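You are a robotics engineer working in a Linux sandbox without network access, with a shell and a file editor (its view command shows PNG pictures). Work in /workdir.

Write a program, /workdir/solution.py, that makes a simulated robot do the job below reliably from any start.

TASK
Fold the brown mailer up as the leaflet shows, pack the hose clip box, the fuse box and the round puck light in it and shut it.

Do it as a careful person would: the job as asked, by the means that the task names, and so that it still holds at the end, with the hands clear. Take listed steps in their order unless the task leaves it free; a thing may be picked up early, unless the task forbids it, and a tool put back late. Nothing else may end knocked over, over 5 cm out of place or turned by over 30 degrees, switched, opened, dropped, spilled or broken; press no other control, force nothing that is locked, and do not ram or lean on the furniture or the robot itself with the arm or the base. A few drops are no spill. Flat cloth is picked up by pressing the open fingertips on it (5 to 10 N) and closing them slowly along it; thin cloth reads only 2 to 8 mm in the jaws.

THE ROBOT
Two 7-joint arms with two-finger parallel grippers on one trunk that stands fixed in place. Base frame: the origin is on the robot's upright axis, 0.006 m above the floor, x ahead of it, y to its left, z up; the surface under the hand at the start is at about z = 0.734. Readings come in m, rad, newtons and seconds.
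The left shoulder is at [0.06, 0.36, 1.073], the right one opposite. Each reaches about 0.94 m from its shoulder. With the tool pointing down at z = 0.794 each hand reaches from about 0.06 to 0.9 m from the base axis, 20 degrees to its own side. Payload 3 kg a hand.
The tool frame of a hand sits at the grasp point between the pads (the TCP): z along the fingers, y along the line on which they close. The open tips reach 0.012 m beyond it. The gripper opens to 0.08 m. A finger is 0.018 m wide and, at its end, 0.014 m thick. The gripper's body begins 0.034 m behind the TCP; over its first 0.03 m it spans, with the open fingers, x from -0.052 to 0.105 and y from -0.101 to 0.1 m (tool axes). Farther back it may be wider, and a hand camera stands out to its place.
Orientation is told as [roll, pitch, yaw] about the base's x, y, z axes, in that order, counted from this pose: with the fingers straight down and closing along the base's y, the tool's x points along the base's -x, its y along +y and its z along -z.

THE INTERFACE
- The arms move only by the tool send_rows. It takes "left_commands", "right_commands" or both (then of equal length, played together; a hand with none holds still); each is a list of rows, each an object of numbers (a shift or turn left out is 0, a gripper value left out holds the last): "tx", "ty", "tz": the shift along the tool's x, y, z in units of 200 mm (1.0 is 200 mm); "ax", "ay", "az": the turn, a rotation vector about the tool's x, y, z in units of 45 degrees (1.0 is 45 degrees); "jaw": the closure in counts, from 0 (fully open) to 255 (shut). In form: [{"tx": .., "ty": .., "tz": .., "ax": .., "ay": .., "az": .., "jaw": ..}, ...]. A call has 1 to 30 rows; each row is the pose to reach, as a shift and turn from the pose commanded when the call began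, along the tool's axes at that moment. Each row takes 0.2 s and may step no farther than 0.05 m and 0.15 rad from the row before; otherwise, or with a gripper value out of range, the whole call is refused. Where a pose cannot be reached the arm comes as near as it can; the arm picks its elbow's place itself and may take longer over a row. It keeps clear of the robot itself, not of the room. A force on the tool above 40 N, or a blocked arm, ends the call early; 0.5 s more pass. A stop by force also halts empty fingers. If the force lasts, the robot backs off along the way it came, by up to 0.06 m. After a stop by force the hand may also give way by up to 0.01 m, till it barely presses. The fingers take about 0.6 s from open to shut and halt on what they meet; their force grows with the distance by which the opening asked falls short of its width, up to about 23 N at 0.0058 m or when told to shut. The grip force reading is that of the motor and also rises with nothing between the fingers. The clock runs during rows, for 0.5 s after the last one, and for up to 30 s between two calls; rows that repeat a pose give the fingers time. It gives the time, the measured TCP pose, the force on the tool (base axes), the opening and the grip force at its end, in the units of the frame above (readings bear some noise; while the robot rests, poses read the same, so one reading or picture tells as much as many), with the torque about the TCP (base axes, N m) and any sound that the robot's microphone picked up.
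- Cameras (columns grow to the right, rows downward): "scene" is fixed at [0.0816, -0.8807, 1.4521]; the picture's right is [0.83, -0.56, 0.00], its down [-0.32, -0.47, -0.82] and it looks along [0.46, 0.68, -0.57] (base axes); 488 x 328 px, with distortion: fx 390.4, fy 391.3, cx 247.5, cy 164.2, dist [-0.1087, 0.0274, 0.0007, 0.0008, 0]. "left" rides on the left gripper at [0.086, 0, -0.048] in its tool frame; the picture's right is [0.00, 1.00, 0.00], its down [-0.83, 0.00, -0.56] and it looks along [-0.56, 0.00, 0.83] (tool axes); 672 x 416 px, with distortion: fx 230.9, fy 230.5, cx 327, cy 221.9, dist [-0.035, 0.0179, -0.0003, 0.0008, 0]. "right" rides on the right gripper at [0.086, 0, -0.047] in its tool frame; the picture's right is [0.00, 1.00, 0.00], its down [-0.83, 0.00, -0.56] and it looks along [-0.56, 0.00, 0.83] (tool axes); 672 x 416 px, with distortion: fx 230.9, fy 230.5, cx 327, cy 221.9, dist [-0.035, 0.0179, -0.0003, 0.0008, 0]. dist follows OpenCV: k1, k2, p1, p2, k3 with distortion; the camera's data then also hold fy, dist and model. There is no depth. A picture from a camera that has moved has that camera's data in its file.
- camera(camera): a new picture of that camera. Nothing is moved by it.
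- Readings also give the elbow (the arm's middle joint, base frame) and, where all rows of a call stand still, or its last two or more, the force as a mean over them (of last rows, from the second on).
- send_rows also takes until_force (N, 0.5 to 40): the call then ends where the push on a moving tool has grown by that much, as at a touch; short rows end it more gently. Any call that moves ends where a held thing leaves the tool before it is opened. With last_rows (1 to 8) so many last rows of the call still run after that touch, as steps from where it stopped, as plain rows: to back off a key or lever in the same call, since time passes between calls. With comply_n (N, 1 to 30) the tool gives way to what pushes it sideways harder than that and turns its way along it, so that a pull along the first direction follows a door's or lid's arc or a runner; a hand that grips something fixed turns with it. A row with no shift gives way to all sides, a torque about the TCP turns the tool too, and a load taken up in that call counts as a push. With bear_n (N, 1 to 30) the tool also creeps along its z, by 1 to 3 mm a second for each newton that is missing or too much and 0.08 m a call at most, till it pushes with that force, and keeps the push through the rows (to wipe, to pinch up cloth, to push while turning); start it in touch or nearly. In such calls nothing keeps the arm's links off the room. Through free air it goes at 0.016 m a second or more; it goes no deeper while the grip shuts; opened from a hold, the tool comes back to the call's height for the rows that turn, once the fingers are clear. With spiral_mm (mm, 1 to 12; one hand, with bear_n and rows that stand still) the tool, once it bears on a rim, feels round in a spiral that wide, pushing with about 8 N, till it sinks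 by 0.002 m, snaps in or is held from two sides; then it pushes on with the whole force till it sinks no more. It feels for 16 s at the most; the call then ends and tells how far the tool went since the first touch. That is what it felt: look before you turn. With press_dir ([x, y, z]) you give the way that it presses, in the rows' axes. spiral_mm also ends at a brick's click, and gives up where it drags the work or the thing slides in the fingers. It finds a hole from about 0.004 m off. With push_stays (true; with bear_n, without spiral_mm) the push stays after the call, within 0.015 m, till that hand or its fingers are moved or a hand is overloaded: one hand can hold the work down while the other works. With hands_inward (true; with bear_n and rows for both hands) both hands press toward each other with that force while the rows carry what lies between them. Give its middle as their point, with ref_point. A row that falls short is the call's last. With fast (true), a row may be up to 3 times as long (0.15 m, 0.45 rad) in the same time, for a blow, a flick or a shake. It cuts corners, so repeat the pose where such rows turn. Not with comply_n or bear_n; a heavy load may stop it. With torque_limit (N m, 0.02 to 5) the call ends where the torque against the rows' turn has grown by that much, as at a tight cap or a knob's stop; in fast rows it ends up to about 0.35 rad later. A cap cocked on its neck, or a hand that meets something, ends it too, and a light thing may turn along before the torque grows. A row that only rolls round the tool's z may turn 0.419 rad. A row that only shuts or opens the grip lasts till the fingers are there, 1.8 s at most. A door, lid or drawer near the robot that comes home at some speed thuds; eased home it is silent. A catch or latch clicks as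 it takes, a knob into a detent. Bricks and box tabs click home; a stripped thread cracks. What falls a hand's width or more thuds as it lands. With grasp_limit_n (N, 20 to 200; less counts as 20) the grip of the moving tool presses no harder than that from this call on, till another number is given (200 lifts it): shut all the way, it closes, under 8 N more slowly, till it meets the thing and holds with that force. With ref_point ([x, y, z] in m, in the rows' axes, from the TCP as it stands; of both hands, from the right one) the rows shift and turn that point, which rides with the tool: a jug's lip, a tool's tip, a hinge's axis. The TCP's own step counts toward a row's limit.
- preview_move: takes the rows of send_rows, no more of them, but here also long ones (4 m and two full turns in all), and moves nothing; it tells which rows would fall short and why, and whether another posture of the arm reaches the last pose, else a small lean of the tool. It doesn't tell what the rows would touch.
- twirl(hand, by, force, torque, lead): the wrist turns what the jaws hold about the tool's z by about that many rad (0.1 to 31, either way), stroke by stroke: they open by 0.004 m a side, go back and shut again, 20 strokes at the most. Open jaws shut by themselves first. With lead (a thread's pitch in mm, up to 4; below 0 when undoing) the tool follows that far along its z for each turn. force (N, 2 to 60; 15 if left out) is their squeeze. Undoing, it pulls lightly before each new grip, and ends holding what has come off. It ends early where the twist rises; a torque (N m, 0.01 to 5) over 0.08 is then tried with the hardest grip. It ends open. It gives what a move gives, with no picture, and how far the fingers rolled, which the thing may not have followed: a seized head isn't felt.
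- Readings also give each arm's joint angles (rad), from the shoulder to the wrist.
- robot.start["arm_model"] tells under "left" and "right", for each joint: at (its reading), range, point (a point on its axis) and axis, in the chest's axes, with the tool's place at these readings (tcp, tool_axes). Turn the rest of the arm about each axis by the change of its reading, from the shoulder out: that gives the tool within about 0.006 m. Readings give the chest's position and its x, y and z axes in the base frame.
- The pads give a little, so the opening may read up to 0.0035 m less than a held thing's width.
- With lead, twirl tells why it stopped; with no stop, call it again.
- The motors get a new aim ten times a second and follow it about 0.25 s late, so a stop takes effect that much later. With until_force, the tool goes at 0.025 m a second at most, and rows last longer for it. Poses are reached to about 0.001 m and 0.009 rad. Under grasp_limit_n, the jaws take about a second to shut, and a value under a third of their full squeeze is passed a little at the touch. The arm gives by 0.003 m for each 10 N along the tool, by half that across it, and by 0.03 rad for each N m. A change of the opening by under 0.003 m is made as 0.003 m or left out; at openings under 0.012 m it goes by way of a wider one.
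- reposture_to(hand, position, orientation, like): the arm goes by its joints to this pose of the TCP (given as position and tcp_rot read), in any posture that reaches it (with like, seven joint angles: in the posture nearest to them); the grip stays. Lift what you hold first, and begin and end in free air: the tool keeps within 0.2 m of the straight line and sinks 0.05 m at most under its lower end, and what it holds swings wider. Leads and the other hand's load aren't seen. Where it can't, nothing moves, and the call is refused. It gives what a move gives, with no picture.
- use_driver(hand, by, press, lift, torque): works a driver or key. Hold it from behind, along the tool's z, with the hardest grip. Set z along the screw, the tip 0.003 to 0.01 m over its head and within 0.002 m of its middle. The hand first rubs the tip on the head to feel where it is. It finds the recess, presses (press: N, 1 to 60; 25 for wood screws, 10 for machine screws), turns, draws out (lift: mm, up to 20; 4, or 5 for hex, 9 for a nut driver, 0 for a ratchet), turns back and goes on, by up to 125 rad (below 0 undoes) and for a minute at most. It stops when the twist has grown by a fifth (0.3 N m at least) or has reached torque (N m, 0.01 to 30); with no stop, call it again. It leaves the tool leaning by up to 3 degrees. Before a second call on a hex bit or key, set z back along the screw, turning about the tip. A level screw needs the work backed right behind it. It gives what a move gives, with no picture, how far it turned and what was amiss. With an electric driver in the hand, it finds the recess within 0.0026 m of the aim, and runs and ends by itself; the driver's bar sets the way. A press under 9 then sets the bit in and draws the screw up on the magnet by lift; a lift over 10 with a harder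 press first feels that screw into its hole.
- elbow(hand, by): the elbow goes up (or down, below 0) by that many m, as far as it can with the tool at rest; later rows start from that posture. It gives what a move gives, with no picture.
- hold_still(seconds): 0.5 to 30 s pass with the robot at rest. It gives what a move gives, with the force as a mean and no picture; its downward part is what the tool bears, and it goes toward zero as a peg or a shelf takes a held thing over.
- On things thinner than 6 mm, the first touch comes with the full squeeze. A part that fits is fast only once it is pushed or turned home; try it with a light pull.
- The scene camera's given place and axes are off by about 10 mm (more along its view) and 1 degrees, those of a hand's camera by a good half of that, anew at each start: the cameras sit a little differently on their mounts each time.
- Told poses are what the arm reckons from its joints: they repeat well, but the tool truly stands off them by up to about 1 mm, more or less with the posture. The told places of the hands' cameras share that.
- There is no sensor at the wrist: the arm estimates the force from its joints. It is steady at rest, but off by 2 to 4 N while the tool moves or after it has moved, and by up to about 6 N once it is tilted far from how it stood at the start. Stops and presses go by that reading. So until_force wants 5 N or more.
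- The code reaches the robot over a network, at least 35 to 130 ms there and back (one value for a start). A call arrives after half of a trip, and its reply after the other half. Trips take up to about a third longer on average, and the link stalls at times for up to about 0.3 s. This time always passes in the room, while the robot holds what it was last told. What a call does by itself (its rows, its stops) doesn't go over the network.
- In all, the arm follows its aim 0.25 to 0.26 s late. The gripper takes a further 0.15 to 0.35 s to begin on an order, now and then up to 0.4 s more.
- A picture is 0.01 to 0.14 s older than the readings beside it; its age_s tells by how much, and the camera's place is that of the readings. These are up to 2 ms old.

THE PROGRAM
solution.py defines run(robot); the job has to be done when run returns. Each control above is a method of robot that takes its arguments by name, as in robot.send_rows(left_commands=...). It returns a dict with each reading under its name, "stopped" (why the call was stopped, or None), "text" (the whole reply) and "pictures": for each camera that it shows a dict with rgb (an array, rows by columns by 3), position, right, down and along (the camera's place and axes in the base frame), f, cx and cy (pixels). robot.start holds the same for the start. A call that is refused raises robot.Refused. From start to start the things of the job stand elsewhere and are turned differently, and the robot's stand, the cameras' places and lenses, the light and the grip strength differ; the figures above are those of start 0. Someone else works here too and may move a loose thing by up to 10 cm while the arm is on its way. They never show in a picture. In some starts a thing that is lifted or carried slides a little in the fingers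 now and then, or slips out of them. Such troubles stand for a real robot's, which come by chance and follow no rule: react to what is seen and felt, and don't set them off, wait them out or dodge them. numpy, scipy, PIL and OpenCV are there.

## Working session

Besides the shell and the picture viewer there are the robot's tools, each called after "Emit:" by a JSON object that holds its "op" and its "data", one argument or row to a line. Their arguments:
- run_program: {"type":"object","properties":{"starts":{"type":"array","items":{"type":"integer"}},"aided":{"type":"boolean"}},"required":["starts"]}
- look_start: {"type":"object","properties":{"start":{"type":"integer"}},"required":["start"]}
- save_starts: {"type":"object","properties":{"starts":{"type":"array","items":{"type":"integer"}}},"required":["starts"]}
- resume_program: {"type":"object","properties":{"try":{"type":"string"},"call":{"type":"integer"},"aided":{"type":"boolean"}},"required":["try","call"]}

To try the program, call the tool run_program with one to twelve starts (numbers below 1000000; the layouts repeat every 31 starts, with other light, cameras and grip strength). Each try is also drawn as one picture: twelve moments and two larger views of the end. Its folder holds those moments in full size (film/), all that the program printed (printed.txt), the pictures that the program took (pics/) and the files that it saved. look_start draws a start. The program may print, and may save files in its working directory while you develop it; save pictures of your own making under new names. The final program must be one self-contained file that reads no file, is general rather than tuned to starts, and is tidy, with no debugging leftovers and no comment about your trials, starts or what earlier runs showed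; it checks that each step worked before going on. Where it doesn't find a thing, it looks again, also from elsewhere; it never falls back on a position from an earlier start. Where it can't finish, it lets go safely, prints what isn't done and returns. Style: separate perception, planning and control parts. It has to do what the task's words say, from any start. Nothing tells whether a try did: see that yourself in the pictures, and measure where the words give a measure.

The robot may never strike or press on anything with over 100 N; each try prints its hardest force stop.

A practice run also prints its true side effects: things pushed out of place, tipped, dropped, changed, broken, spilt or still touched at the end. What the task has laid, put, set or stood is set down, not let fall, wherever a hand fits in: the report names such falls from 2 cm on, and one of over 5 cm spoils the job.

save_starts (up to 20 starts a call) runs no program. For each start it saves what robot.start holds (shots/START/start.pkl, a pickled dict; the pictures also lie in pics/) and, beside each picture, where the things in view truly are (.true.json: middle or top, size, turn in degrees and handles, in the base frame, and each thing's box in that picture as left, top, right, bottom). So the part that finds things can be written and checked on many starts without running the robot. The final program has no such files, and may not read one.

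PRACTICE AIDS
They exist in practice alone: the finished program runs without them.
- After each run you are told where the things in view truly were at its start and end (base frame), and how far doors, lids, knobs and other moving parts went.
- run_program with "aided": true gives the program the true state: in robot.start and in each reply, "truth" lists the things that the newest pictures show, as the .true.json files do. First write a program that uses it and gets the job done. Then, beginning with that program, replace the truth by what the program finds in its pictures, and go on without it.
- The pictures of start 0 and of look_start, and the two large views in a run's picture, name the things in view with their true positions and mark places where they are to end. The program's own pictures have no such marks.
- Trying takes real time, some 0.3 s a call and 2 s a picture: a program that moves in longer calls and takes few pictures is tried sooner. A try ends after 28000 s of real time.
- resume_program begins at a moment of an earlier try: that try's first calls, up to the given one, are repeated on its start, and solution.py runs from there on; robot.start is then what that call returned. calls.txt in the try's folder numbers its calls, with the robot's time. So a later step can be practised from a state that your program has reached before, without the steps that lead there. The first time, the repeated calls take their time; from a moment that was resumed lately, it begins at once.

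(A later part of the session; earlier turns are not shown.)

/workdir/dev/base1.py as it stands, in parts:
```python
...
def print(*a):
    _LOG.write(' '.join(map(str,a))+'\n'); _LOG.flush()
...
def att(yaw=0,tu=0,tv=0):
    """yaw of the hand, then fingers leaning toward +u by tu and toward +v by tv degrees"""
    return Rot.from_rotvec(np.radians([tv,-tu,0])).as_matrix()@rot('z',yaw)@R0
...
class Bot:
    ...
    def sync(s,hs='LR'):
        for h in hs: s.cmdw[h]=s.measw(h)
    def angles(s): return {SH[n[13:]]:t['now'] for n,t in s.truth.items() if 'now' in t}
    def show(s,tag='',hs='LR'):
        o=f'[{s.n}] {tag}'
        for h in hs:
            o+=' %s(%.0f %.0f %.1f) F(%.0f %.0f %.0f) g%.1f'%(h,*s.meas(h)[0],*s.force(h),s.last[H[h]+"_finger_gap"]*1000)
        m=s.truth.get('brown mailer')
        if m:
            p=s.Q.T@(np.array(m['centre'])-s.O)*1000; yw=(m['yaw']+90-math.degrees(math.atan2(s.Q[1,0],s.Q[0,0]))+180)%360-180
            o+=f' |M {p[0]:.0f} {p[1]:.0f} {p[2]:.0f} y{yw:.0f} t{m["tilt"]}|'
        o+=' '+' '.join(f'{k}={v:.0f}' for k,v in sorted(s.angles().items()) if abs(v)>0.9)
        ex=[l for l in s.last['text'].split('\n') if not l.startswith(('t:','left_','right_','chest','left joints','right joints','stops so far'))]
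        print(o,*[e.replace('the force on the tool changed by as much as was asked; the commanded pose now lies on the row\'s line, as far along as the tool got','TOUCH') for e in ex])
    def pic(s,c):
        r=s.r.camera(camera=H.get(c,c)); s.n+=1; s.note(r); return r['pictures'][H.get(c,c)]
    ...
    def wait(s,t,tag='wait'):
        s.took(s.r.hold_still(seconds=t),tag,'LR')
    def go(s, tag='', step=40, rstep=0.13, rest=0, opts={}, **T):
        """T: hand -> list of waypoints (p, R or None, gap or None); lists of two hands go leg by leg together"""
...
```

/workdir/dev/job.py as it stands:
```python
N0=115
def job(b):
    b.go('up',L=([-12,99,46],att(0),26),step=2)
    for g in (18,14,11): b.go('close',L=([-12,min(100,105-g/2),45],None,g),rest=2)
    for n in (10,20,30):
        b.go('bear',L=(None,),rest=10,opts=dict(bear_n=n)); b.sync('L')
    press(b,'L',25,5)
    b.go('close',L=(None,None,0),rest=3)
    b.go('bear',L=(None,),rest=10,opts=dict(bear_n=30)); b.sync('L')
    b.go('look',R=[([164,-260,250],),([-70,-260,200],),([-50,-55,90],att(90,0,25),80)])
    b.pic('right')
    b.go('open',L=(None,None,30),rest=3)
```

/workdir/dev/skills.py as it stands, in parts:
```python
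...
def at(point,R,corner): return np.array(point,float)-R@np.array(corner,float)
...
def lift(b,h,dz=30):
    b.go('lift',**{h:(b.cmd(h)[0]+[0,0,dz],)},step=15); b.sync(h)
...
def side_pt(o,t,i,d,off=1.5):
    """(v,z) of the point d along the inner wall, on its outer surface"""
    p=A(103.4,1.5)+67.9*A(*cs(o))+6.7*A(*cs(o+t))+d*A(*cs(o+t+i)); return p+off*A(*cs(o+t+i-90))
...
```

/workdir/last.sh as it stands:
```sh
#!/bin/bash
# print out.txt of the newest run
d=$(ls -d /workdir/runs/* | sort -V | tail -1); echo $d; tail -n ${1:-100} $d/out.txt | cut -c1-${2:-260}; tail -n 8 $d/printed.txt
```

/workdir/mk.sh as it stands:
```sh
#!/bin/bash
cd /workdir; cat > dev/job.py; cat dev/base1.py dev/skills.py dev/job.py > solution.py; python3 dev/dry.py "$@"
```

```bash
cd /workdir && python3 -c "
import pickle
L=pickle.load(open('runs/035_start8/log.pkl','rb'))[2]
print(L[-1]['text']); print([k for k in L[-1]])
"; ./mk.sh 035 124 <<'E'
N0=124
def job(b):
    b.go('look',R=[([164,-260,250],),([-70,-260,200],),([-45,-50,85],att(90,0,30),80)])
    b.pic('right')
    b.go('close',L=(None,None,0),rest=3)
    b.go('bear',L=(None,),rest=15,opts=dict(bear_n=25)); b.sync('L')
    b.go('open',L=(None,None,14),rest=3)
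    b.pic('right')
    b.go('open',L=(None,None,30),rest=3)
    b.pic('right'); b.pic('left')
E
```

```text
t: 277.9
left_position: [0.5321, 0.0956, 0.7836]
left_tcp_rot: [0.005, -0.009, -0.077]
left_wrist_force: [-1.0, -0.1, 3.7]
left_mean force: [-7.73, 5.76, 26.61]
left_moment: [0.02, 0.44, -0.13]
left_finger_gap: 0.0091
left_grasp_force: 41.0
left_joint angles: [0.503, 0.503, 0.007, 2.234, -0.033, 0.4, 0.463]
left_elbow: [0.256, 0.251, 1.3101]
right_position: [0.7051, -0.0619, 0.9908]
right_tcp_rot: [0.0, -0.257, 1.569]
right_wrist_force: [-1.5, 2.1, -0.9]
right_mean force: [-0.23, 2.7, -0.41]
right_moment: [0.11, -0.09, -0.33]
right_finger_gap: 0.0
right_grasp_force: 31.4
right_joint angles: [0.344, 0.524, 0.051, 1.571, 0.257, 0.965, -1.321]
right_elbow: [0.275, -0.2792, 1.3059]
left joints allow a turn about the tool's z of: [4.712, -2.269]
chest position: [0.0001, -0.0001, 1.073]
chest axes: [[1.0, -0.0001, -0.0001], [0.0001, 1.0, 0.0001], [0.0001, -0.0001, 1.0]]
stops so far: 1, the hardest at 47 N
stopped in row 1 (left hand): the force on the tool passed its limit at 47 N (the readings are from after the stop); the commanded pose is now the measured one
['n', 'tag', 'stopped', 'text', 't', 'left_position', 'left_tcp_rot', 'left_wrist_force', 'left_mean force', 'left_moment', 'left_finger_gap', 'left_grasp_force', 'left_joint angles', 'left_elbow', 'right_position', 'right_tcp_rot', 'right_wrist_force', 'right_mean force', 'right_moment', 'right_finger_gap', 'right_grasp_force', 'right_joint angles', 'right_elbow', "left joints allow a turn about the tool's z of", 'chest position', 'chest axes', 'stops so far', 'stopped in row 1 (left hand)', 'truth']
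dry: calls 9 time 9
```

Emit:
{"op": "resume_program", "data": {
  "try": "035_start8",
  "call": 124,
  "aided": true
}}

```text
start 8: the program ran to its end; ended at 297 s after 9 calls; force stops 1, the hardest at 47 N; side effects: parcel left inner is still touched; parcel left roll is still touched; picture: runs/036_start8/film.png
truly, at the start (base frame, m): brown mailer middle [0.459, 0.024, 0.746], turned -94.0 degrees; hose clip box middle [0.568, -0.336, 0.754], turned -102.0 degrees; brown mailer inside top [0.463, 0.024, 0.747], turned -94.0 degrees; fuse box middle [0.518, 0.345, 0.753], turned -89.0 degrees; round puck light middle [0.598, 0.283, 0.753], turned -36.0 degrees; brown mailer right wall top middle [0.447, -0.15, 0.746], turned to 0.0 degrees (shut 90.0, open 0.0); brown mailer right inner wall middle [0.445, -0.187, 0.746], turned to 0.0 degrees (shut 90.0, open 0.0); brown mailer right back ear middle [0.547, -0.11, 0.746], turned to 0.0 degrees (shut 90.0, open 0.0); brown mailer right outer wall middle [0.45, -0.113, 0.746], turned to 0.0 degrees (shut 90.0, open 0.0); brown mailer left inner wall middle [0.473, 0.236, 0.746], turned to 0.0 degrees (shut 90.0, open 0.0); brown mailer right lid wing middle [0.646, -0.106, 0.746], turned to 0.0 degrees (shut 90.0, open 0.0); brown mailer left wall top middle [0.47, 0.199, 0.746], turned to 0.0 degrees (shut 90.0, open 0.0); brown mailer right front ear middle [0.354, -0.098, 0.746], turned to -0.0 degrees (shut 90.0, open 0.0); brown mailer left back ear middle [0.564, 0.147, 0.746], turned to 0.0 degrees (shut 90.0, open 0.0); brown mailer left outer wall middle [0.468, 0.162, 0.746], turned to 0.0 degrees (shut 90.0, open 0.0); brown mailer back wall middle [0.557, 0.018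, 0.746], turned to -0.0 degrees (shut 90.0, open 0.0)
truly, at the end (base frame, m): brown mailer middle [0.536, -0.003, 0.746], turned -95.0 degrees; hose clip box middle [0.568, -0.336, 0.754], turned -102.0 degrees; brown mailer inside top [0.54, -0.003, 0.747], turned -95.0 degrees; round puck light middle [0.598, 0.283, 0.753], turned -36.0 degrees; brown mailer left outer wall middle [0.544, 0.1, 0.78], turned to 89.6 degrees (shut 90.0, open 0.0); brown mailer left inner wall middle [0.543, 0.085, 0.785], turned to 99.7 degrees (shut 90.0, open 0.0); brown mailer left front ear middle [0.506, 0.1, 0.781], turned to 89.5 degrees (shut 90.0, open 0.0); brown mailer left wall top middle [0.544, 0.097, 0.816], turned to 64.4 degrees (shut 90.0, open 0.0); brown mailer left back ear middle [0.582, 0.094, 0.781], turned to 89.5 degrees (shut 90.0, open 0.0); brown mailer front wall middle [0.47, 0.002, 0.78], turned to 85.3 degrees (shut 90.0, open 0.0); brown mailer right front ear middle [0.454, -0.125, 0.778], turned to -10.5 degrees (shut 90.0, open 0.0); brown mailer back wall middle [0.602, -0.008, 0.78], turned to 85.7 degrees (shut 90.0, open 0.0); brown mailer left lid wing middle [0.618, 0.108, 0.877], turned to 0.0 degrees (shut 90.0, open 0.0); brown mailer right outer wall middle [0.525, -0.14, 0.746], turned to 0.0 degrees (shut 90.0, open 0.0); brown mailer lid middle [0.609, -0.009, 0.876], turned to 0.8 degrees (shut 90.0, open 0.0); brown mailer right lid wing middle [0.599, -0.126, 0.877], turned to 0.1 degrees (shut 90.0, open 0.0)
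truly, parts that move: brown mailer right wall top turns from 90 (shut) to 0 (open) degrees: 0 at the start, 0 to 0 on the way, 0 at the end; brown mailer right inner wall turns from 90 (shut) to 0 (open) degrees: 0 at the start, 0 to 0 on the way, 0 at the end; brown mailer right back ear turns from 90 (shut) to 0 (open) degrees: 0 at the start, 0 to 0 on the way, 0 at the end; brown mailer right outer wall turns from 90 (shut) to 0 (open) degrees: 0 at the start, 0 to 0.1 on the way, 0 at the end; brown mailer left inner wall turns from 90 (shut) to 0 (open) degrees: 0 at the start, 0 to 112 on the way, 99.7 at the end; brown mailer right lid wing turns from 90 (shut) to 0 (open) degrees: 0 at the start, 0 to 0.1 on the way, 0.1 at the end; brown mailer left wall top turns from 90 (shut) to 0 (open) degrees: 0 at the start, 0 to 74.7 on the way, 64.4 at the end; brown mailer right front ear turns from 90 (shut) to 0 (open) degrees: -0 at the start, -10.5 to -0 on the way, -10.5 at the end
```

```bash
cd /workdir && ./last.sh | sed 's/ R[fb]e=[-0-9]*//g'; ls runs/036*/pics
```

```text
/workdir/runs/036_start8
[125] look R(-46 -50 84.6) F(-0 1 2) g79.8 |M 1 0 2 y0 t0| B=86 F=85 Lfe=90 Li=112 Lo=90 Lt=68
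[127] close L(-10 100 39.5) F(1 1 -0) g9.1 |M 1 1 2 y0 t0| B=86 F=85 Lbe=90 Lfe=90 Li=112 Lo=90 Lt=68
[128] bear L(-9 100 39.3) F(-6 4 24) g9.1 |M 1 0 2 y0 t0| B=86 F=85 Lbe=90 Lfe=90 Li=111 Lo=90 Lt=69
[129] open L(-9 100 39.8) F(1 1 1) g14.3 |M 1 2 2 y-1 t0| B=86 F=85 Lbe=90 Lfe=90 Li=108 Lo=90 Lt=66
[131] open L(-10 100 40.0) F(-0 1 2) g30.4 |M 1 2 2 y-1 t0| B=86 F=85 Lbe=90 Lfe=90 Li=100 Lo=90 Lt=64
175_right.json
175_right.png
180_right.json
180_right.png
182_right.json
182_right.png
183_left.json
183_left.png
```

```bash
cd /workdir && python3 -c "
import cv2,numpy as np
a=[cv2.imread(f'runs/036_start8/pics/{n}_right.png')[::-1,::-1] for n in (175,182)]
cv2.imwrite('pics/a.png',np.vstack([cv2.resize(x[60:260,230:560],None,fx=3,fy=3,interpolation=cv2.INTER_CUBIC) for x in a]))"
```

```text
(no output)
```

View /workdir/pics/a.png

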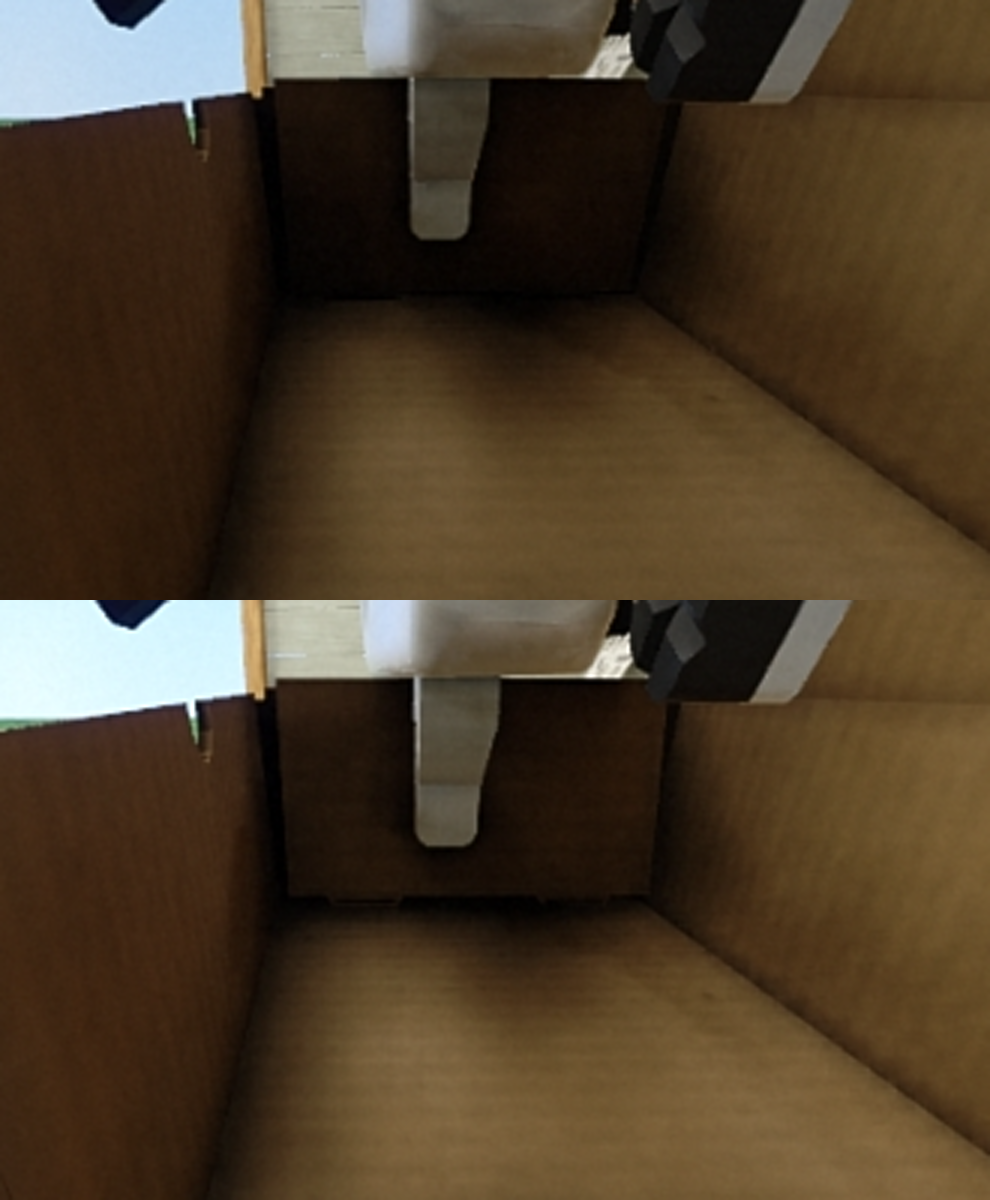

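```bash
cd /workdir && sed -i "s/f'{k}={v:.0f}' for k,v/f'{k}={v:.{1 if k[1:] in (\"o\",\"t\",\"i\") else 0}f}' for k,v/" dev/base1.py && ./mk.sh 036 129 <<'E'
N0=129
def job(b):
    for g in (10.3,9.6,9,8.3,7.5):
        b.quiet=True; b.go('open',L=(None,None,15),rest=2); b.quiet=False
        b.go('close%.1f'%g,L=(None,None,g),rest=5)
        b.go('bear',L=(None,),rest=12,opts=dict(bear_n=25)); b.sync('L')
        if b.angles().get('Lt',0)>78: break
    b.go('open',L=(None,None,40),rest=3)
    lift(b,'L',10)
    b.pic('right')
E
```

```text
dry: calls 18 time 23
```

Emit:
{"op": "resume_program", "data": {
  "try": "036_start8",
  "call": 129,
  "aided": true
}}

```text
start 8: the program ran to its end; ended at 313 s after 9 calls; force stops 1, the hardest at 47 N; side effects: parcel left roll is still touched; picture: runs/037_start8/film.png
truly, at the start (base frame, m): brown mailer middle [0.459, 0.024, 0.746], turned -94.0 degrees; hose clip box middle [0.568, -0.336, 0.754], turned -102.0 degrees; brown mailer inside top [0.463, 0.024, 0.747], turned -94.0 degrees; fuse box middle [0.518, 0.345, 0.753], turned -89.0 degrees; round puck light middle [0.598, 0.283, 0.753], turned -36.0 degrees; brown mailer right wall top middle [0.447, -0.15, 0.746], turned to 0.0 degrees (shut 90.0, open 0.0); brown mailer right inner wall middle [0.445, -0.187, 0.746], turned to 0.0 degrees (shut 90.0, open 0.0); brown mailer right back ear middle [0.547, -0.11, 0.746], turned to 0.0 degrees (shut 90.0, open 0.0); brown mailer right outer wall middle [0.45, -0.113, 0.746], turned to 0.0 degrees (shut 90.0, open 0.0); brown mailer left inner wall middle [0.473, 0.236, 0.746], turned to 0.0 degrees (shut 90.0, open 0.0); brown mailer right lid wing middle [0.646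, -0.106, 0.746], turned to 0.0 degrees (shut 90.0, open 0.0); brown mailer left wall top middle [0.47, 0.199, 0.746], turned to 0.0 degrees (shut 90.0, open 0.0); brown mailer right front ear middle [0.354, -0.098, 0.746], turned to -0.0 degrees (shut 90.0, open 0.0); brown mailer left back ear middle [0.564, 0.147, 0.746], turned to 0.0 degrees (shut 90.0, open 0.0); brown mailer left outer wall middle [0.468, 0.162, 0.746], turned to 0.0 degrees (shut 90.0, open 0.0); brown mailer back wall middle [0.557, 0.018, 0.746], turned to -0.0 degrees (shut 90.0, open 0.0)
truly, at the end (base frame, m): brown mailer middle [0.537, -0.006, 0.746], turned -95.0 degrees; hose clip box middle [0.568, -0.336, 0.754], turned -102.0 degrees; brown mailer inside top [0.541, -0.006, 0.747], turned -95.0 degrees; round puck light middle [0.598, 0.283, 0.753], turned -36.0 degrees; brown mailer left outer wall middle [0.545, 0.097, 0.78], turned to 89.6 degrees (shut 90.0, open 0.0); brown mailer left inner wall middle [0.544, 0.09, 0.782], turned to 98.6 degrees (shut 90.0, open 0.0); brown mailer left front ear middle [0.508, 0.097, 0.78], turned to 89.6 degrees (shut 90.0, open 0.0); brown mailer left wall top middle [0.545, 0.094, 0.815], turned to 80.7 degrees (shut 90.0, open 0.0); brown mailer left back ear middle [0.581, 0.091, 0.78], turned to 89.6 degrees (shut 90.0, open 0.0); brown mailer front wall middle [0.472, -0.001, 0.78], turned to 87.9 degrees (shut 90.0, open 0.0); brown mailer right front ear middle [0.456, -0.128, 0.778], turned to -10.5 degrees (shut 90.0, open 0.0); brown mailer left lid wing middle [0.614, 0.106, 0.877], turned to 0.0 degrees (shut 90.0, open 0.0); brown mailer back wall middle [0.602, -0.011, 0.78], turned to 87.9 degrees (shut 90.0, open 0.0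); brown mailer right outer wall middle [0.526, -0.143, 0.746], turned to 0.2 degrees (shut 90.0, open 0.0); brown mailer lid middle [0.605, -0.011, 0.876], turned to 0.7 degrees (shut 90.0, open 0.0); brown mailer right lid wing middle [0.595, -0.129, 0.877], turned to 0.1 degrees (shut 90.0, open 0.0)
truly, parts that move: brown mailer right wall top turns from 90 (shut) to 0 (open) degrees: 0 at the start, 0 to 0 on the way, 0 at the end; brown mailer right inner wall turns from 90 (shut) to 0 (open) degrees: 0 at the start, 0 to 0 on the way, 0 at the end; brown mailer right back ear turns from 90 (shut) to 0 (open) degrees: 0 at the start, 0 to 0 on the way, 0 at the end; brown mailer right outer wall turns from 90 (shut) to 0 (open) degrees: 0 at the start, 0 to 0.2 on the way, 0.2 at the end; brown mailer left inner wall turns from 90 (shut) to 0 (open) degrees: 0 at the start, 0 to 112.5 on the way, 98.6 at the end; brown mailer right lid wing turns from 90 (shut) to 0 (open) degrees: 0 at the start, 0 to 0.1 on the way, 0.1 at the end; brown mailer left wall top turns from 90 (shut) to 0 (open) degrees: 0 at the start, 0 to 81.7 on the way, 80.7 at the end; brown mailer right front ear turns from 90 (shut) to 0 (open) degrees: -0 at the start, -10.5 to -0 on the way, -10.5 at the end
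```

```bash
cd /workdir && ./last.sh | sed 's/ R[fb]e=[-0-9]*//g'
```

```text
/workdir/runs/037_start8
[131] close10.3 L(-10 98 39.5) F(-0 1 2) g10.7 |M 0 -1 2 y0 t0| B=86 F=85 Lfe=90 Li=111.3 Lo=89.9 Lt=66.9
[132] bear L(-10 97 39.3) F(-9 5 23) g11.0 |M 0 -2 2 y0 t0| B=86 F=85 Lfe=90 Li=108.9 Lo=90.3 Lt=69.0
[134] close9.6 L(-10 98 39.7) F(1 1 3) g9.4 |M 0 -2 2 y0 t0| B=86 F=85 Lfe=90 Li=112.5 Lo=90.1 Lt=67.4
[135] bear L(-10 97 38.1) F(-7 4 23) g10.1 |M 0 -2 2 y0 t0| B=88 F=88 Lfe=90 Li=98.4 Lo=90.1 Lt=81.7 heard: click, click
[136] open L(-10 97 38.3) F(0 0 2) g39.6 |M 1 -3 2 y0 t0| B=88 F=88 Lfe=90 Li=98.6 Lo=89.6 Lt=80.8
[137] lift L(-9 97 38.4) F(-0 -0 4) g39.6 |M 1 -3 2 y-1 t0| B=88 F=88 Lfe=90 Li=98.6 Lo=89.6 Lt=80.7
```

```bash
cd /workdir
./mk.sh 033 99 <<'E'
N0=99
def job(b):
    for g in (9.6,9,8.3,7.5):
        b.quiet=True; b.go('open',L=(None,None,15),rest=2); b.quiet=False
        b.go('close%.1f'%g,L=(None,None,g),rest=5)
        b.go('bear',L=(None,),rest=14,opts=dict(bear_n=28)); b.sync('L')
        if 'click' in b.last['text']: break
    b.go('open',L=(None,None,40),rest=3)
    b.go('bear',L=(None,),rest=25,opts=dict(bear_n=30)); b.sync('L')
    lift(b,'L',60)
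    b.go('open',R=(None,None,30),rest=3); lift(b,'R',60)
    b.wait(10); b.pic('scene')
E
```

```text
dry: calls 19 time 38
```

Emit:
{"op": "resume_program", "data": {
  "try": "033_start8",
  "call": 99,
  "aided": true
}}

```text
start 8: the program ran to its end; ended at 288 s after 19 calls; force stops 0; side effects: parcel left inner is still touched; picture: runs/038_start8/film.png
truly, at the start (base frame, m): brown mailer middle [0.459, 0.024, 0.746], turned -94.0 degrees; hose clip box middle [0.568, -0.336, 0.754], turned -102.0 degrees; brown mailer inside top [0.463, 0.024, 0.747], turned -94.0 degrees; fuse box middle [0.518, 0.345, 0.753], turned -89.0 degrees; round puck light middle [0.598, 0.283, 0.753], turned -36.0 degrees; brown mailer right wall top middle [0.447, -0.15, 0.746], turned to 0.0 degrees (shut 90.0, open 0.0); brown mailer right inner wall middle [0.445, -0.187, 0.746], turned to 0.0 degrees (shut 90.0, open 0.0); brown mailer right back ear middle [0.547, -0.11, 0.746], turned to 0.0 degrees (shut 90.0, open 0.0); brown mailer right outer wall middle [0.45, -0.113, 0.746], turned to 0.0 degrees (shut 90.0, open 0.0); brown mailer left inner wall middle [0.473, 0.236, 0.746], turned to 0.0 degrees (shut 90.0, open 0.0); brown mailer right lid wing middle [0.646, -0.106, 0.746], turned to 0.0 degrees (shut 90.0, open 0.0); brown mailer left wall top middle [0.47, 0.199, 0.746], turned to 0.0 degrees (shut 90.0, open 0.0); brown mailer right front ear middle [0.354, -0.098, 0.746], turned to -0.0 degrees (shut 90.0, open 0.0); brown mailer left back ear middle [0.564, 0.147, 0.746], turned to 0.0 degrees (shut 90.0, open 0.0); brown mailer left outer wall middle [0.468, 0.162, 0.746], turned to 0.0 degrees (shut 90.0, open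 0.0); brown mailer back wall middle [0.557, 0.018, 0.746], turned to -0.0 degrees (shut 90.0, open 0.0)
truly, at the end (base frame, m): brown mailer middle [0.541, -0.01, 0.746], turned -90.0 degrees; hose clip box middle [0.568, -0.336, 0.754], turned -102.0 degrees; brown mailer inside top [0.545, -0.01, 0.747], turned -90.0 degrees; fuse box middle [0.608, 0.383, 0.753], turned -90.0 degrees; round puck light middle [0.598, 0.283, 0.753], turned -36.0 degrees; brown mailer left inner wall middle [0.541, 0.088, 0.814], turned to 68.4 degrees (shut 90.0, open 0.0); brown mailer left wall top middle [0.541, 0.123, 0.81], turned to 46.5 degrees (shut 90.0, open 0.0); brown mailer left outer wall middle [0.541, 0.109, 0.777], turned to 63.5 degrees (shut 90.0, open 0.0); brown mailer left front ear middle [0.503, 0.092, 0.781], turned to 86.8 degrees (shut 90.0, open 0.0); brown mailer left back ear middle [0.579, 0.093, 0.781], turned to 85.3 degrees (shut 90.0, open 0.0); brown mailer right front ear middle [0.47, -0.138, 0.778], turned to -10.5 degrees (shut 90.0, open 0.0); brown mailer front wall middle [0.475, -0.01, 0.78], turned to 85.3 degrees (shut 90.0, open 0.0); brown mailer left lid wing middle [0.616, 0.108, 0.877], turned to 0.0 degrees (shut 90.0, open 0.0); brown mailer right outer wall middle [0.542, -0.147, 0.746], turned to 0.2 degrees (shut 90.0, open 0.0); brown mailer back wall middle [0.609, -0.009, 0.78], turned to 84.5 degrees (shut 90.0, open 0.0); brown mailer lid middle [0.617, -0.009, 0.876], turned to 0.9 degrees (shut 90.0, open 0.0)
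truly, parts that move: brown mailer right wall top turns from 90 (shut) to 0 (open) degrees: 0 at the start, -0.1 to 0 on the way, -0.1 at the end; brown mailer right inner wall turns from 90 (shut) to 0 (open) degrees: 0 at the start, 0 to 0 on the way, 0 at the end; brown mailer right back ear turns from 90 (shut) to 0 (open) degrees: 0 at the start, 0 to 0 on the way, 0 at the end; brown mailer right outer wall turns from 90 (shut) to 0 (open) degrees: 0 at the start, 0 to 0.3 on the way, 0.2 at the end; brown mailer left inner wall turns from 90 (shut) to 0 (open) degrees: 0 at the start, 0 to 122.3 on the way, 68.4 at the end; brown mailer right lid wing turns from 90 (shut) to 0 (open) degrees: 0 at the start, 0 to 0 on the way, 0 at the end; brown mailer left wall top turns from 90 (shut) to 0 (open) degrees: 0 at the start, 0 to 91 on the way, 46.5 at the end; brown mailer right front ear turns from 90 (shut) to 0 (open) degrees: -0 at the start, -10.5 to -0 on the way, -10.5 at the end
```

```bash
cd /workdir && ./last.sh | sed 's/ R[fb]e=[-0-9]*//g'
```

```text
/workdir/runs/038_start8
[101] close9.6 L(-11 99 41.2) F(-1 -0 0) g9.4 |M 0 0 2 y0 t0| B=82 F=90 Lbe=90 Lfe=90 Li=122.3 Lo=90.4 Lt=56.4 stopped in row 3 (left hand): the held thing left the tool; the commanded pose is now the measured one
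[102] bear L(-10 99 39.9) F(-9 5 26) g10.8 |M 0 0 2 y0 t0| B=83 F=90 Lbe=90 Lfe=90 Li=112.3 Lo=90.0 Lt=65.5
[104] close9.0 L(-9 99 40.7) F(0 0 1) g9.6 |M 0 0 2 y0 t0| B=83 F=90 Lbe=90 Lfe=90 Li=119.5 Lo=90.4 Lt=59.4
[105] bear L(-9 99 39.4) F(-9 6 26) g10.6 |M 0 0 2 y0 t0| B=83 F=90 Lbe=90 Lfe=90 Li=109.4 Lo=90.2 Lt=69.0
[107] close8.3 L(-8 99 40.4) F(-0 0 1) g9.0 |M 0 0 2 y0 t0| B=83 F=90 Lbe=90 Lfe=90 Li=119.2 Lo=90.4 Lt=60.4
[108] bear L(-8 99 40.2) F(-8 6 26) g9.0 |M 0 0 2 y0 t0| B=83 F=90 Lbe=90 Lfe=90 Li=118.5 Lo=90.3 Lt=61.2
[110] close7.5 L(-8 99 40.4) F(-1 -0 -0) g9.0 |M 0 0 2 y0 t0| B=83 F=90 Lbe=90 Lfe=90 Li=119.4 Lo=90.4 Lt=60.2
[111] bear L(-8 99 40.2) F(-10 6 26) g9.0 |M 0 0 2 y0 t0| B=83 F=90 Lbe=90 Lfe=90 Li=118.7 Lo=90.4 Lt=61.0
[112] open L(-8 99 41.1) F(-1 -1 2) g40.1 |M 0 -1 2 y0 t0| B=83 F=90 Lbe=89 Lfe=90 Li=105.0 Lo=88.9 Lt=54.3
[113] bear L(-7 97 37.2) F(-10 -1 28) g40.0 |M 0 -1 2 y0 t0| B=85 F=90 Lbe=90 Lfe=90 Li=69.5 Lo=89.0 Lt=91.0
[114] lift L(-7 99 84.7) F(0 0 -2) g40.0 |M 0 0 2 y0 t0| B=85 F=90 Lbe=87 Lfe=89 Li=69.2 Lo=75.1 Lt=47.0
[115] open R(-66 -77 41.8) F(-1 1 4) g29.8 |M 0 -8 2 y0 t0| B=84 F=85 Lbe=85 Lfe=87 Li=68.3 Lo=63.7 Lt=46.5
[116] lift R(-66 -77 101.9) F(-2 1 -1) g29.8 |M 0 -8 2 y0 t0| B=84 F=85 Lbe=85 Lfe=87 Li=68.4 Lo=63.5 Lt=46.5
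[117] wait L(-7 99 84.4) F(0 0 -0) g40.0 R(-66 -77 101.8) F(-2 1 -1) g29.8 |M 0 -8 2 y0 t0| B=84 F=85 Lbe=85 Lfe=87 Li=68.4 Lo=63.5 Lt=46.5
```

```bash
cd /workdir && ./mk.sh 030 69 <<'E'
N0=69
def job(b):
    z0=.7
    Rp=att(0); g=56; c=(0,-(g/2+14),12); u=-35
    def W(p): return (at([u,p[0],z0+max(p[1],0)],Rp,c),Rp,g)
    b.go('in',L=W((242,0)),step=1)
    b.go('a',L=[W(side_pt(o,ti/2,ti/2,66)-[0,5+o/7]) for o,ti in ((2,10),(5,20),(12,30))],step=4)
    b.go('a',L=[W(side_pt(o,t,12,67.5)-[0,5+o/7]) for o,t in ((15,30),(22,40),(30,47),(40,54),(50,62))],step=6)
    b.go('rel',L=[W(side_pt(45,55,5,68)),W(side_pt(30,35,0,72)),W((235,95)),W((235,55))],step=12)
    u=-12
    b.go('re',L=[W((235,55))]+[W(side_pt(o,t,i,68)-[0,20]) for o,t,i in ((15,28,0),(25,40,5),(35,45,8))],step=8)
    b.go('o',L=[W(side_pt(o,t,10,48)) for o,t in ((45,54),(55,60),(65,65),(75,70),(83,75),(90,80))],step=8)
    for z in (60,45,30): b.go('down',L=W((46,z)),step=4)
    for gg in (44,32,22,16,12,0):
        b.quiet=True; b.go('shift',L=([u,min(100,105-gg/2),z0+42],),step=4); b.quiet=False; b.go('close',L=(None,None,gg),rest=2)
    b.go('loose',L=(None,None,10),rest=5)
    b.go('open',L=(None,None,40),rest=3)
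E
```

```text
dry: calls 23 time 29
```

Emit:
{"op": "resume_program", "data": {
  "try": "030_start8",
  "call": 69,
  "aided": true
}}

```text
start 8: the program ran to its end; ended at 231 s after 23 calls; force stops 0; side effects: parcel front is still touched; picture: runs/039_start8/film.png
truly, at the start (base frame, m): brown mailer middle [0.459, 0.024, 0.746], turned -94.0 degrees; hose clip box middle [0.568, -0.336, 0.754], turned -102.0 degrees; brown mailer inside top [0.463, 0.024, 0.747], turned -94.0 degrees; fuse box middle [0.518, 0.345, 0.753], turned -89.0 degrees; round puck light middle [0.598, 0.283, 0.753], turned -36.0 degrees; brown mailer right wall top middle [0.447, -0.15, 0.746], turned to 0.0 degrees (shut 90.0, open 0.0); brown mailer right inner wall middle [0.445, -0.187, 0.746], turned to 0.0 degrees (shut 90.0, open 0.0); brown mailer right back ear middle [0.547, -0.11, 0.746], turned to 0.0 degrees (shut 90.0, open 0.0); brown mailer right outer wall middle [0.45, -0.113, 0.746], turned to 0.0 degrees (shut 90.0, open 0.0); brown mailer left inner wall middle [0.473, 0.236, 0.746], turned to 0.0 degrees (shut 90.0, open 0.0); brown mailer right lid wing middle [0.646, -0.106, 0.746], turned to 0.0 degrees (shut 90.0, open 0.0); brown mailer left wall top middle [0.47, 0.199, 0.746], turned to 0.0 degrees (shut 90.0, open 0.0); brown mailer right front ear middle [0.354, -0.098, 0.746], turned to -0.0 degrees (shut 90.0, open 0.0); brown mailer left back ear middle [0.564, 0.147, 0.746], turned to 0.0 degrees (shut 90.0, open 0.0); brown mailer left outer wall middle [0.468, 0.162, 0.746], turned to 0.0 degrees (shut 90.0, open 0.0); brown mailer back wall middle [0.557, 0.018, 0.746], turned to -0.0 degrees (shut 90.0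, open 0.0)
truly, at the end (base frame, m): brown mailer middle [0.54, -0.002, 0.746], turned -90.0 degrees; hose clip box middle [0.568, -0.336, 0.754], turned -102.0 degrees; brown mailer inside top [0.544, -0.002, 0.748], turned -90.0 degrees; fuse box middle [0.608, 0.383, 0.753], turned -90.0 degrees; round puck light middle [0.598, 0.283, 0.753], turned -36.0 degrees; brown mailer left front ear middle [0.506, 0.1, 0.779], turned to 86.8 degrees (shut 90.0, open 0.0); brown mailer left back ear middle [0.58, 0.104, 0.781], turned to 76.5 degrees (shut 90.0, open 0.0); brown mailer right front ear middle [0.471, -0.13, 0.779], turned to -10.5 degrees (shut 90.0, open 0.0); brown mailer left outer wall middle [0.541, 0.135, 0.746], turned to -0.0 degrees (shut 90.0, open 0.0); brown mailer front wall middle [0.476, -0.002, 0.78], turned to 89.9 degrees (shut 90.0, open 0.0); brown mailer left wall top middle [0.541, 0.173, 0.747], turned to 13.1 degrees (shut 90.0, open 0.0); brown mailer right outer wall middle [0.54, -0.14, 0.746], turned to 0.3 degrees (shut 90.0, open 0.0); brown mailer left inner wall middle [0.541, 0.208, 0.756], turned to 1.9 degrees (shut 90.0, open 0.0); brown mailer left lid wing middle [0.615, 0.115, 0.877], turned to 0.0 degrees (shut 90.0, open 0.0); brown mailer right wall top middle [0.54, -0.177, 0.746], turned to -0.1 degrees (shut 90.0, open 0.0); brown mailer back wall middle [0.608, -0.002, 0.78], turned to 84.8 degrees (shut 90.0, open 0.0)
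truly, parts that move: brown mailer right wall top turns from 90 (shut) to 0 (open) degrees: 0 at the start, -0.1 to 0.1 on the way, -0.1 at the end; brown mailer right inner wall turns from 90 (shut) to 0 (open) degrees: 0 at the start, 0 to 0.1 on the way, 0.1 at the end; brown mailer right back ear turns from 90 (shut) to 0 (open) degrees: 0 at the start, -23.1 to 0.2 on the way, -8.6 at the end; brown mailer right outer wall turns from 90 (shut) to 0 (open) degrees: 0 at the start, -0.1 to 0.4 on the way, 0.3 at the end; brown mailer left inner wall turns from 90 (shut) to 0 (open) degrees: 0 at the start, 0 to 16.5 on the way, 1.9 at the end; brown mailer right lid wing turns from 90 (shut) to 0 (open) degrees: 0 at the start, 0 to 0.1 on the way, 0.1 at the end; brown mailer left wall top turns from 90 (shut) to 0 (open) degrees: 0 at the start, 0 to 23.7 on the way, 13.1 at the end; brown mailer right front ear turns from 90 (shut) to 0 (open) degrees: -0 at the start, -25.4 to -0 on the way, -10.5 at the end
```

```bash
cd /workdir && ./last.sh | sed 's/ R[fb]e=[-0-9]*//g'
```

```text
/workdir/runs/039_start8
[70] in L(-35 287 12.7) F(1 12 -0) g55.0 |M -0 -1 2 y0 t0| B=86 F=90
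[71] a L(-35 268 68.7) F(1 4 -0) g55.8 |M 1 -1 2 y0 t0| B=86 F=90 Li=16.5 Lo=3.9 Lt=23.7
[72] a L(-35 149 116.4) F(0 2 0) g56.3 |M -0 -1 2 y0 t0| F=90 Lbe=77 Lfe=87 Li=1.9 Lt=13.1
[73] rel L(-35 276 68.1) F(0 1 1) g56.3 |M -0 -0 2 y0 t0| B=85 F=90 Li=1.9 Lt=13.1
[74] re L(-12 205 107.7) F(1 2 0) g56.3 |M -0 -0 2 y0 t0| F=90 Lbe=77 Lfe=87 Li=1.9 Lt=13.1
[75] o L(-12 89 84.2) F(-0 1 1) g56.3 |M -0 -0 2 y0 t0| B=85 F=90 Lbe=77 Lfe=87 Lt=13.1 lid=1
[76] down L(-13 87 72.2) F(0 1 2) g56.3 |M -0 -0 2 y0 t0| B=85 F=90 Lbe=76 Lfe=87 Lt=13.1 lid=1
[77] down L(-12 87 57.0) F(1 1 0) g56.3 |M -0 -0 2 y0 t0| B=85 F=90 Lbe=76 Lfe=87 Li=1.9 Lt=13.1
[78] down L(-12 87 42.5) F(-0 0 0) g56.3 |M -0 -0 2 y0 t0| B=85 F=90 Lbe=76 Lfe=87 Li=1.9 Lt=13.1
[80] close L(-12 82 42.0) F(-0 1 -0) g44.3 |M -0 -0 2 y0 t0| B=85 F=90 Lbe=76 Lfe=87 Li=1.9 Lt=13.1
[82] close L(-12 88 42.3) F(-0 -1 -0) g32.3 |M -0 -0 2 y0 t0| B=85 F=90 Lbe=76 Lfe=87 Li=1.9 Lt=13.1
[84] close L(-12 93 42.9) F(0 -2 0) g22.3 |M 1 0 2 y0 t0| B=85 F=90 Lbe=76 Lfe=87 Li=1.9 Lt=13.1
[86] close L(-12 96 42.2) F(-0 -1 0) g16.3 |M 1 0 2 y0 t0| B=85 F=90 Lbe=76 Lfe=87 Li=1.9 Lt=13.1
[88] close L(-12 98 42.7) F(1 -1 -0) g12.4 |M -0 -0 2 y0 t0| B=85 F=90 Lbe=76 Lfe=87 Li=1.9 Lt=13.1
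[90] close L(-12 99 42.0) F(0 0 0) g2.8 |M -0 -0 2 y0 t0| B=85 F=90 Lbe=76 Lfe=90 Li=1.9 Lt=13.1
[91] loose L(-12 99 42.2) F(0 0 -0) g9.6 |M -0 -0 2 y0 t0| B=85 F=90 Lbe=76 Lfe=87 Li=1.9 Lt=13.1
[92] open L(-12 99 42.5) F(0 0 -1) g39.6 |M -0 -0 2 y0 t0| B=85 F=90 Lbe=76 Lfe=87 Li=1.9 Lt=13.1
```

```bash
cd /workdir && ./mk.sh 038 113 <<'E'
N0=113
def job(b):
    b.go('close',L=(None,None,22),rest=3)
    b.go('close',L=(None,None,13),rest=3)
    b.go('close',L=(None,None,0),rest=4)
    b.go('loose',L=(None,None,9.6),rest=5)
    for n in (8,16,25):
        b.go('bear',L=(None,),rest=12,opts=dict(bear_n=n)); b.sync('L')
    b.go('open',L=(None,None,30),rest=3)
    b.go('bear',L=(None,),rest=20,opts=dict(bear_n=28)); b.sync('L')
    lift(b,'L',80)
    b.go('open',R=(None,None,30),rest=3); lift(b,'R',60)
    b.wait(10); b.pic('scene')
E
```

```text
dry: calls 14 time 29
```

Emit:
{"op": "resume_program", "data": {
  "try": "038_start8",
  "call": 113,
  "aided": true
}}

```text
start 8: the program ran to its end; ended at 314 s after 14 calls; force stops 0; side effects: none; picture: runs/040_start8/film.png
truly, at the start (base frame, m): brown mailer middle [0.459, 0.024, 0.746], turned -94.0 degrees; hose clip box middle [0.568, -0.336, 0.754], turned -102.0 degrees; brown mailer inside top [0.463, 0.024, 0.747], turned -94.0 degrees; fuse box middle [0.518, 0.345, 0.753], turned -89.0 degrees; round puck light middle [0.598, 0.283, 0.753], turned -36.0 degrees; brown mailer right wall top middle [0.447, -0.15, 0.746], turned to 0.0 degrees (shut 90.0, open 0.0); brown mailer right inner wall middle [0.445, -0.187, 0.746], turned to 0.0 degrees (shut 90.0, open 0.0); brown mailer right back ear middle [0.547, -0.11, 0.746], turned to 0.0 degrees (shut 90.0, open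 0.0); brown mailer right outer wall middle [0.45, -0.113, 0.746], turned to 0.0 degrees (shut 90.0, open 0.0); brown mailer left inner wall middle [0.473, 0.236, 0.746], turned to 0.0 degrees (shut 90.0, open 0.0); brown mailer right lid wing middle [0.646, -0.106, 0.746], turned to 0.0 degrees (shut 90.0, open 0.0); brown mailer left wall top middle [0.47, 0.199, 0.746], turned to 0.0 degrees (shut 90.0, open 0.0); brown mailer right front ear middle [0.354, -0.098, 0.746], turned to -0.0 degrees (shut 90.0, open 0.0); brown mailer left back ear middle [0.564, 0.147, 0.746], turned to 0.0 degrees (shut 90.0, open 0.0); brown mailer left outer wall middle [0.468, 0.162, 0.746], turned to 0.0 degrees (shut 90.0, open 0.0); brown mailer back wall middle [0.557, 0.018, 0.746], turned to -0.0 degrees (shut 90.0, open 0.0)
truly, at the end (base frame, m): brown mailer middle [0.541, -0.003, 0.746], turned -90.0 degrees; hose clip box middle [0.568, -0.336, 0.754], turned -102.0 degrees; brown mailer inside top [0.545, -0.003, 0.747], turned -90.0 degrees; fuse box middle [0.608, 0.383, 0.753], turned -90.0 degrees; round puck light middle [0.598, 0.283, 0.753], turned -36.0 degrees; brown mailer left wall top middle [0.541, 0.098, 0.814], turned to 88.2 degrees (shut 90.0, open 0.0); brown mailer left inner wall middle [0.541, 0.094, 0.781], turned to 91.2 degrees (shut 90.0, open 0.0); brown mailer left outer wall middle [0.541, 0.101, 0.78], turned to 89.6 degrees (shut 90.0, open 0.0); brown mailer left front ear middle [0.506, 0.097, 0.779], turned to 89.6 degrees (shut 90.0, open 0.0); brown mailer left lid wing middle [0.609, 0.115, 0.877], turned to 0.0 degrees (shut 90.0, open 0.0); brown mailer left back ear middle [0.577, 0.097, 0.78], turned to 89.6 degrees (shut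 90.0, open 0.0); brown mailer right front ear middle [0.472, -0.131, 0.779], turned to -10.5 degrees (shut 90.0, open 0.0); brown mailer front wall middle [0.477, -0.003, 0.78], turned to 90.1 degrees (shut 90.0, open 0.0); brown mailer lid middle [0.609, -0.003, 0.876], turned to 0.8 degrees (shut 90.0, open 0.0); brown mailer right outer wall middle [0.541, -0.14, 0.746], turned to 0.2 degrees (shut 90.0, open 0.0); brown mailer back wall middle [0.606, -0.003, 0.78], turned to 87.9 degrees (shut 90.0, open 0.0)
truly, parts that move: brown mailer right wall top turns from 90 (shut) to 0 (open) degrees: 0 at the start, -0.1 to 0 on the way, -0.1 at the end; brown mailer right inner wall turns from 90 (shut) to 0 (open) degrees: 0 at the start, 0 to 0 on the way, 0 at the end; brown mailer right back ear turns from 90 (shut) to 0 (open) degrees: 0 at the start, 0 to 0 on the way, 0 at the end; brown mailer right outer wall turns from 90 (shut) to 0 (open) degrees: 0 at the start, 0 to 0.3 on the way, 0.2 at the end; brown mailer left inner wall turns from 90 (shut) to 0 (open) degrees: 0 at the start, 0 to 122.3 on the way, 91.2 at the end; brown mailer right lid wing turns from 90 (shut) to 0 (open) degrees: 0 at the start, 0 to 0 on the way, 0 at the end; brown mailer left wall top turns from 90 (shut) to 0 (open) degrees: 0 at the start, 0 to 91 on the way, 88.2 at the end; brown mailer right front ear turns from 90 (shut) to 0 (open) degrees: -0 at the start, -10.5 to -0 on the way, -10.5 at the end
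```

```bash
cd /workdir && ./last.sh | sed 's/ R[fb]e=[-0-9]*//g'
```

```text
/workdir/runs/040_start8
[114] close L(-7 95 37.5) F(-9 -3 28) g23.5 |M -0 -0 2 y0 t0| B=85 F=90 Lbe=90 Lfe=90 Li=76.0 Lo=89.7 Lt=88.5
[115] close L(-7 96 37.9) F(-9 -2 29) g19.2 |M -0 -0 2 y0 t0| B=85 F=90 Lbe=89 Lfe=90 Li=82.3 Lo=89.1 Lt=84.6
[116] close L(-7 96 38.1) F(-10 -1 30) g18.2 |M -0 -0 2 y0 t0| B=85 F=90 Lbe=90 Lfe=90 Li=86.5 Lo=89.1 Lt=81.7
[117] loose L(-6 100 39.5) F(1 1 1) g9.5 |M -0 -0 2 y0 t0| B=84 F=90 Lbe=90 Lfe=90 Li=103.4 Lo=89.8 Lt=76.8
[118] bear L(-6 99 38.4) F(-0 3 8) g9.5 |M -0 -0 2 y0 t0| B=84 F=90 Lbe=90 Lfe=90 Li=102.7 Lo=90.0 Lt=77.5
[119] bear L(-6 99 38.0) F(-3 5 16) g9.8 |M -0 -0 2 y0 t0| B=88 F=90 Lbe=90 Lfe=90 Li=99.7 Lo=90.3 Lt=80.3 heard: click, click
[120] bear L(-6 99 38.0) F(-4 6 24) g10.2 |M -0 -0 2 y0 t0| B=88 F=90 Lbe=90 Lfe=90 Li=96.1 Lo=90.3 Lt=84.2
[121] open L(-6 100 38.1) F(1 1 0) g29.6 |M -0 -0 2 y0 t0| B=88 F=90 Lbe=90 Lfe=90 Li=96.3 Lo=89.6 Lt=83.1
[122] bear L(-5 98 37.5) F(-10 5 26) g29.6 |M -0 -0 2 y0 t0| B=88 F=90 Lbe=90 Lfe=90 Li=91.2 Lo=90.4 Lt=89.2
[123] lift L(-5 100 104.3) F(-0 1 -1) g29.6 |M -0 -0 2 y0 t0| F=90 Lbe=90 Lfe=90 Li=91.2 Lo=89.6 Lt=88.2
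[124] open R(-66 -76 41.4) F(-2 1 3) g29.8 |M -0 -0 2 y0 t0| F=90 Lbe=90 Lfe=90 Li=91.2 Lo=89.6 Lt=88.2
[125] lift R(-66 -77 101.4) F(-1 2 0) g29.8 |M -0 -0 2 y0 t0| B=88 F=90 Lbe=90 Lfe=90 Li=91.2 Lo=89.6 Lt=88.2
[126] wait L(-5 99 104.4) F(-1 1 -1) g29.6 R(-65 -77 101.2) F(-1 2 0) g29.8 |M -0 -0 2 y0 t0| B=88 F=90 Lbe=90 Lfe=90 Li=91.2 Lo=89.6 Lt=88.2
```

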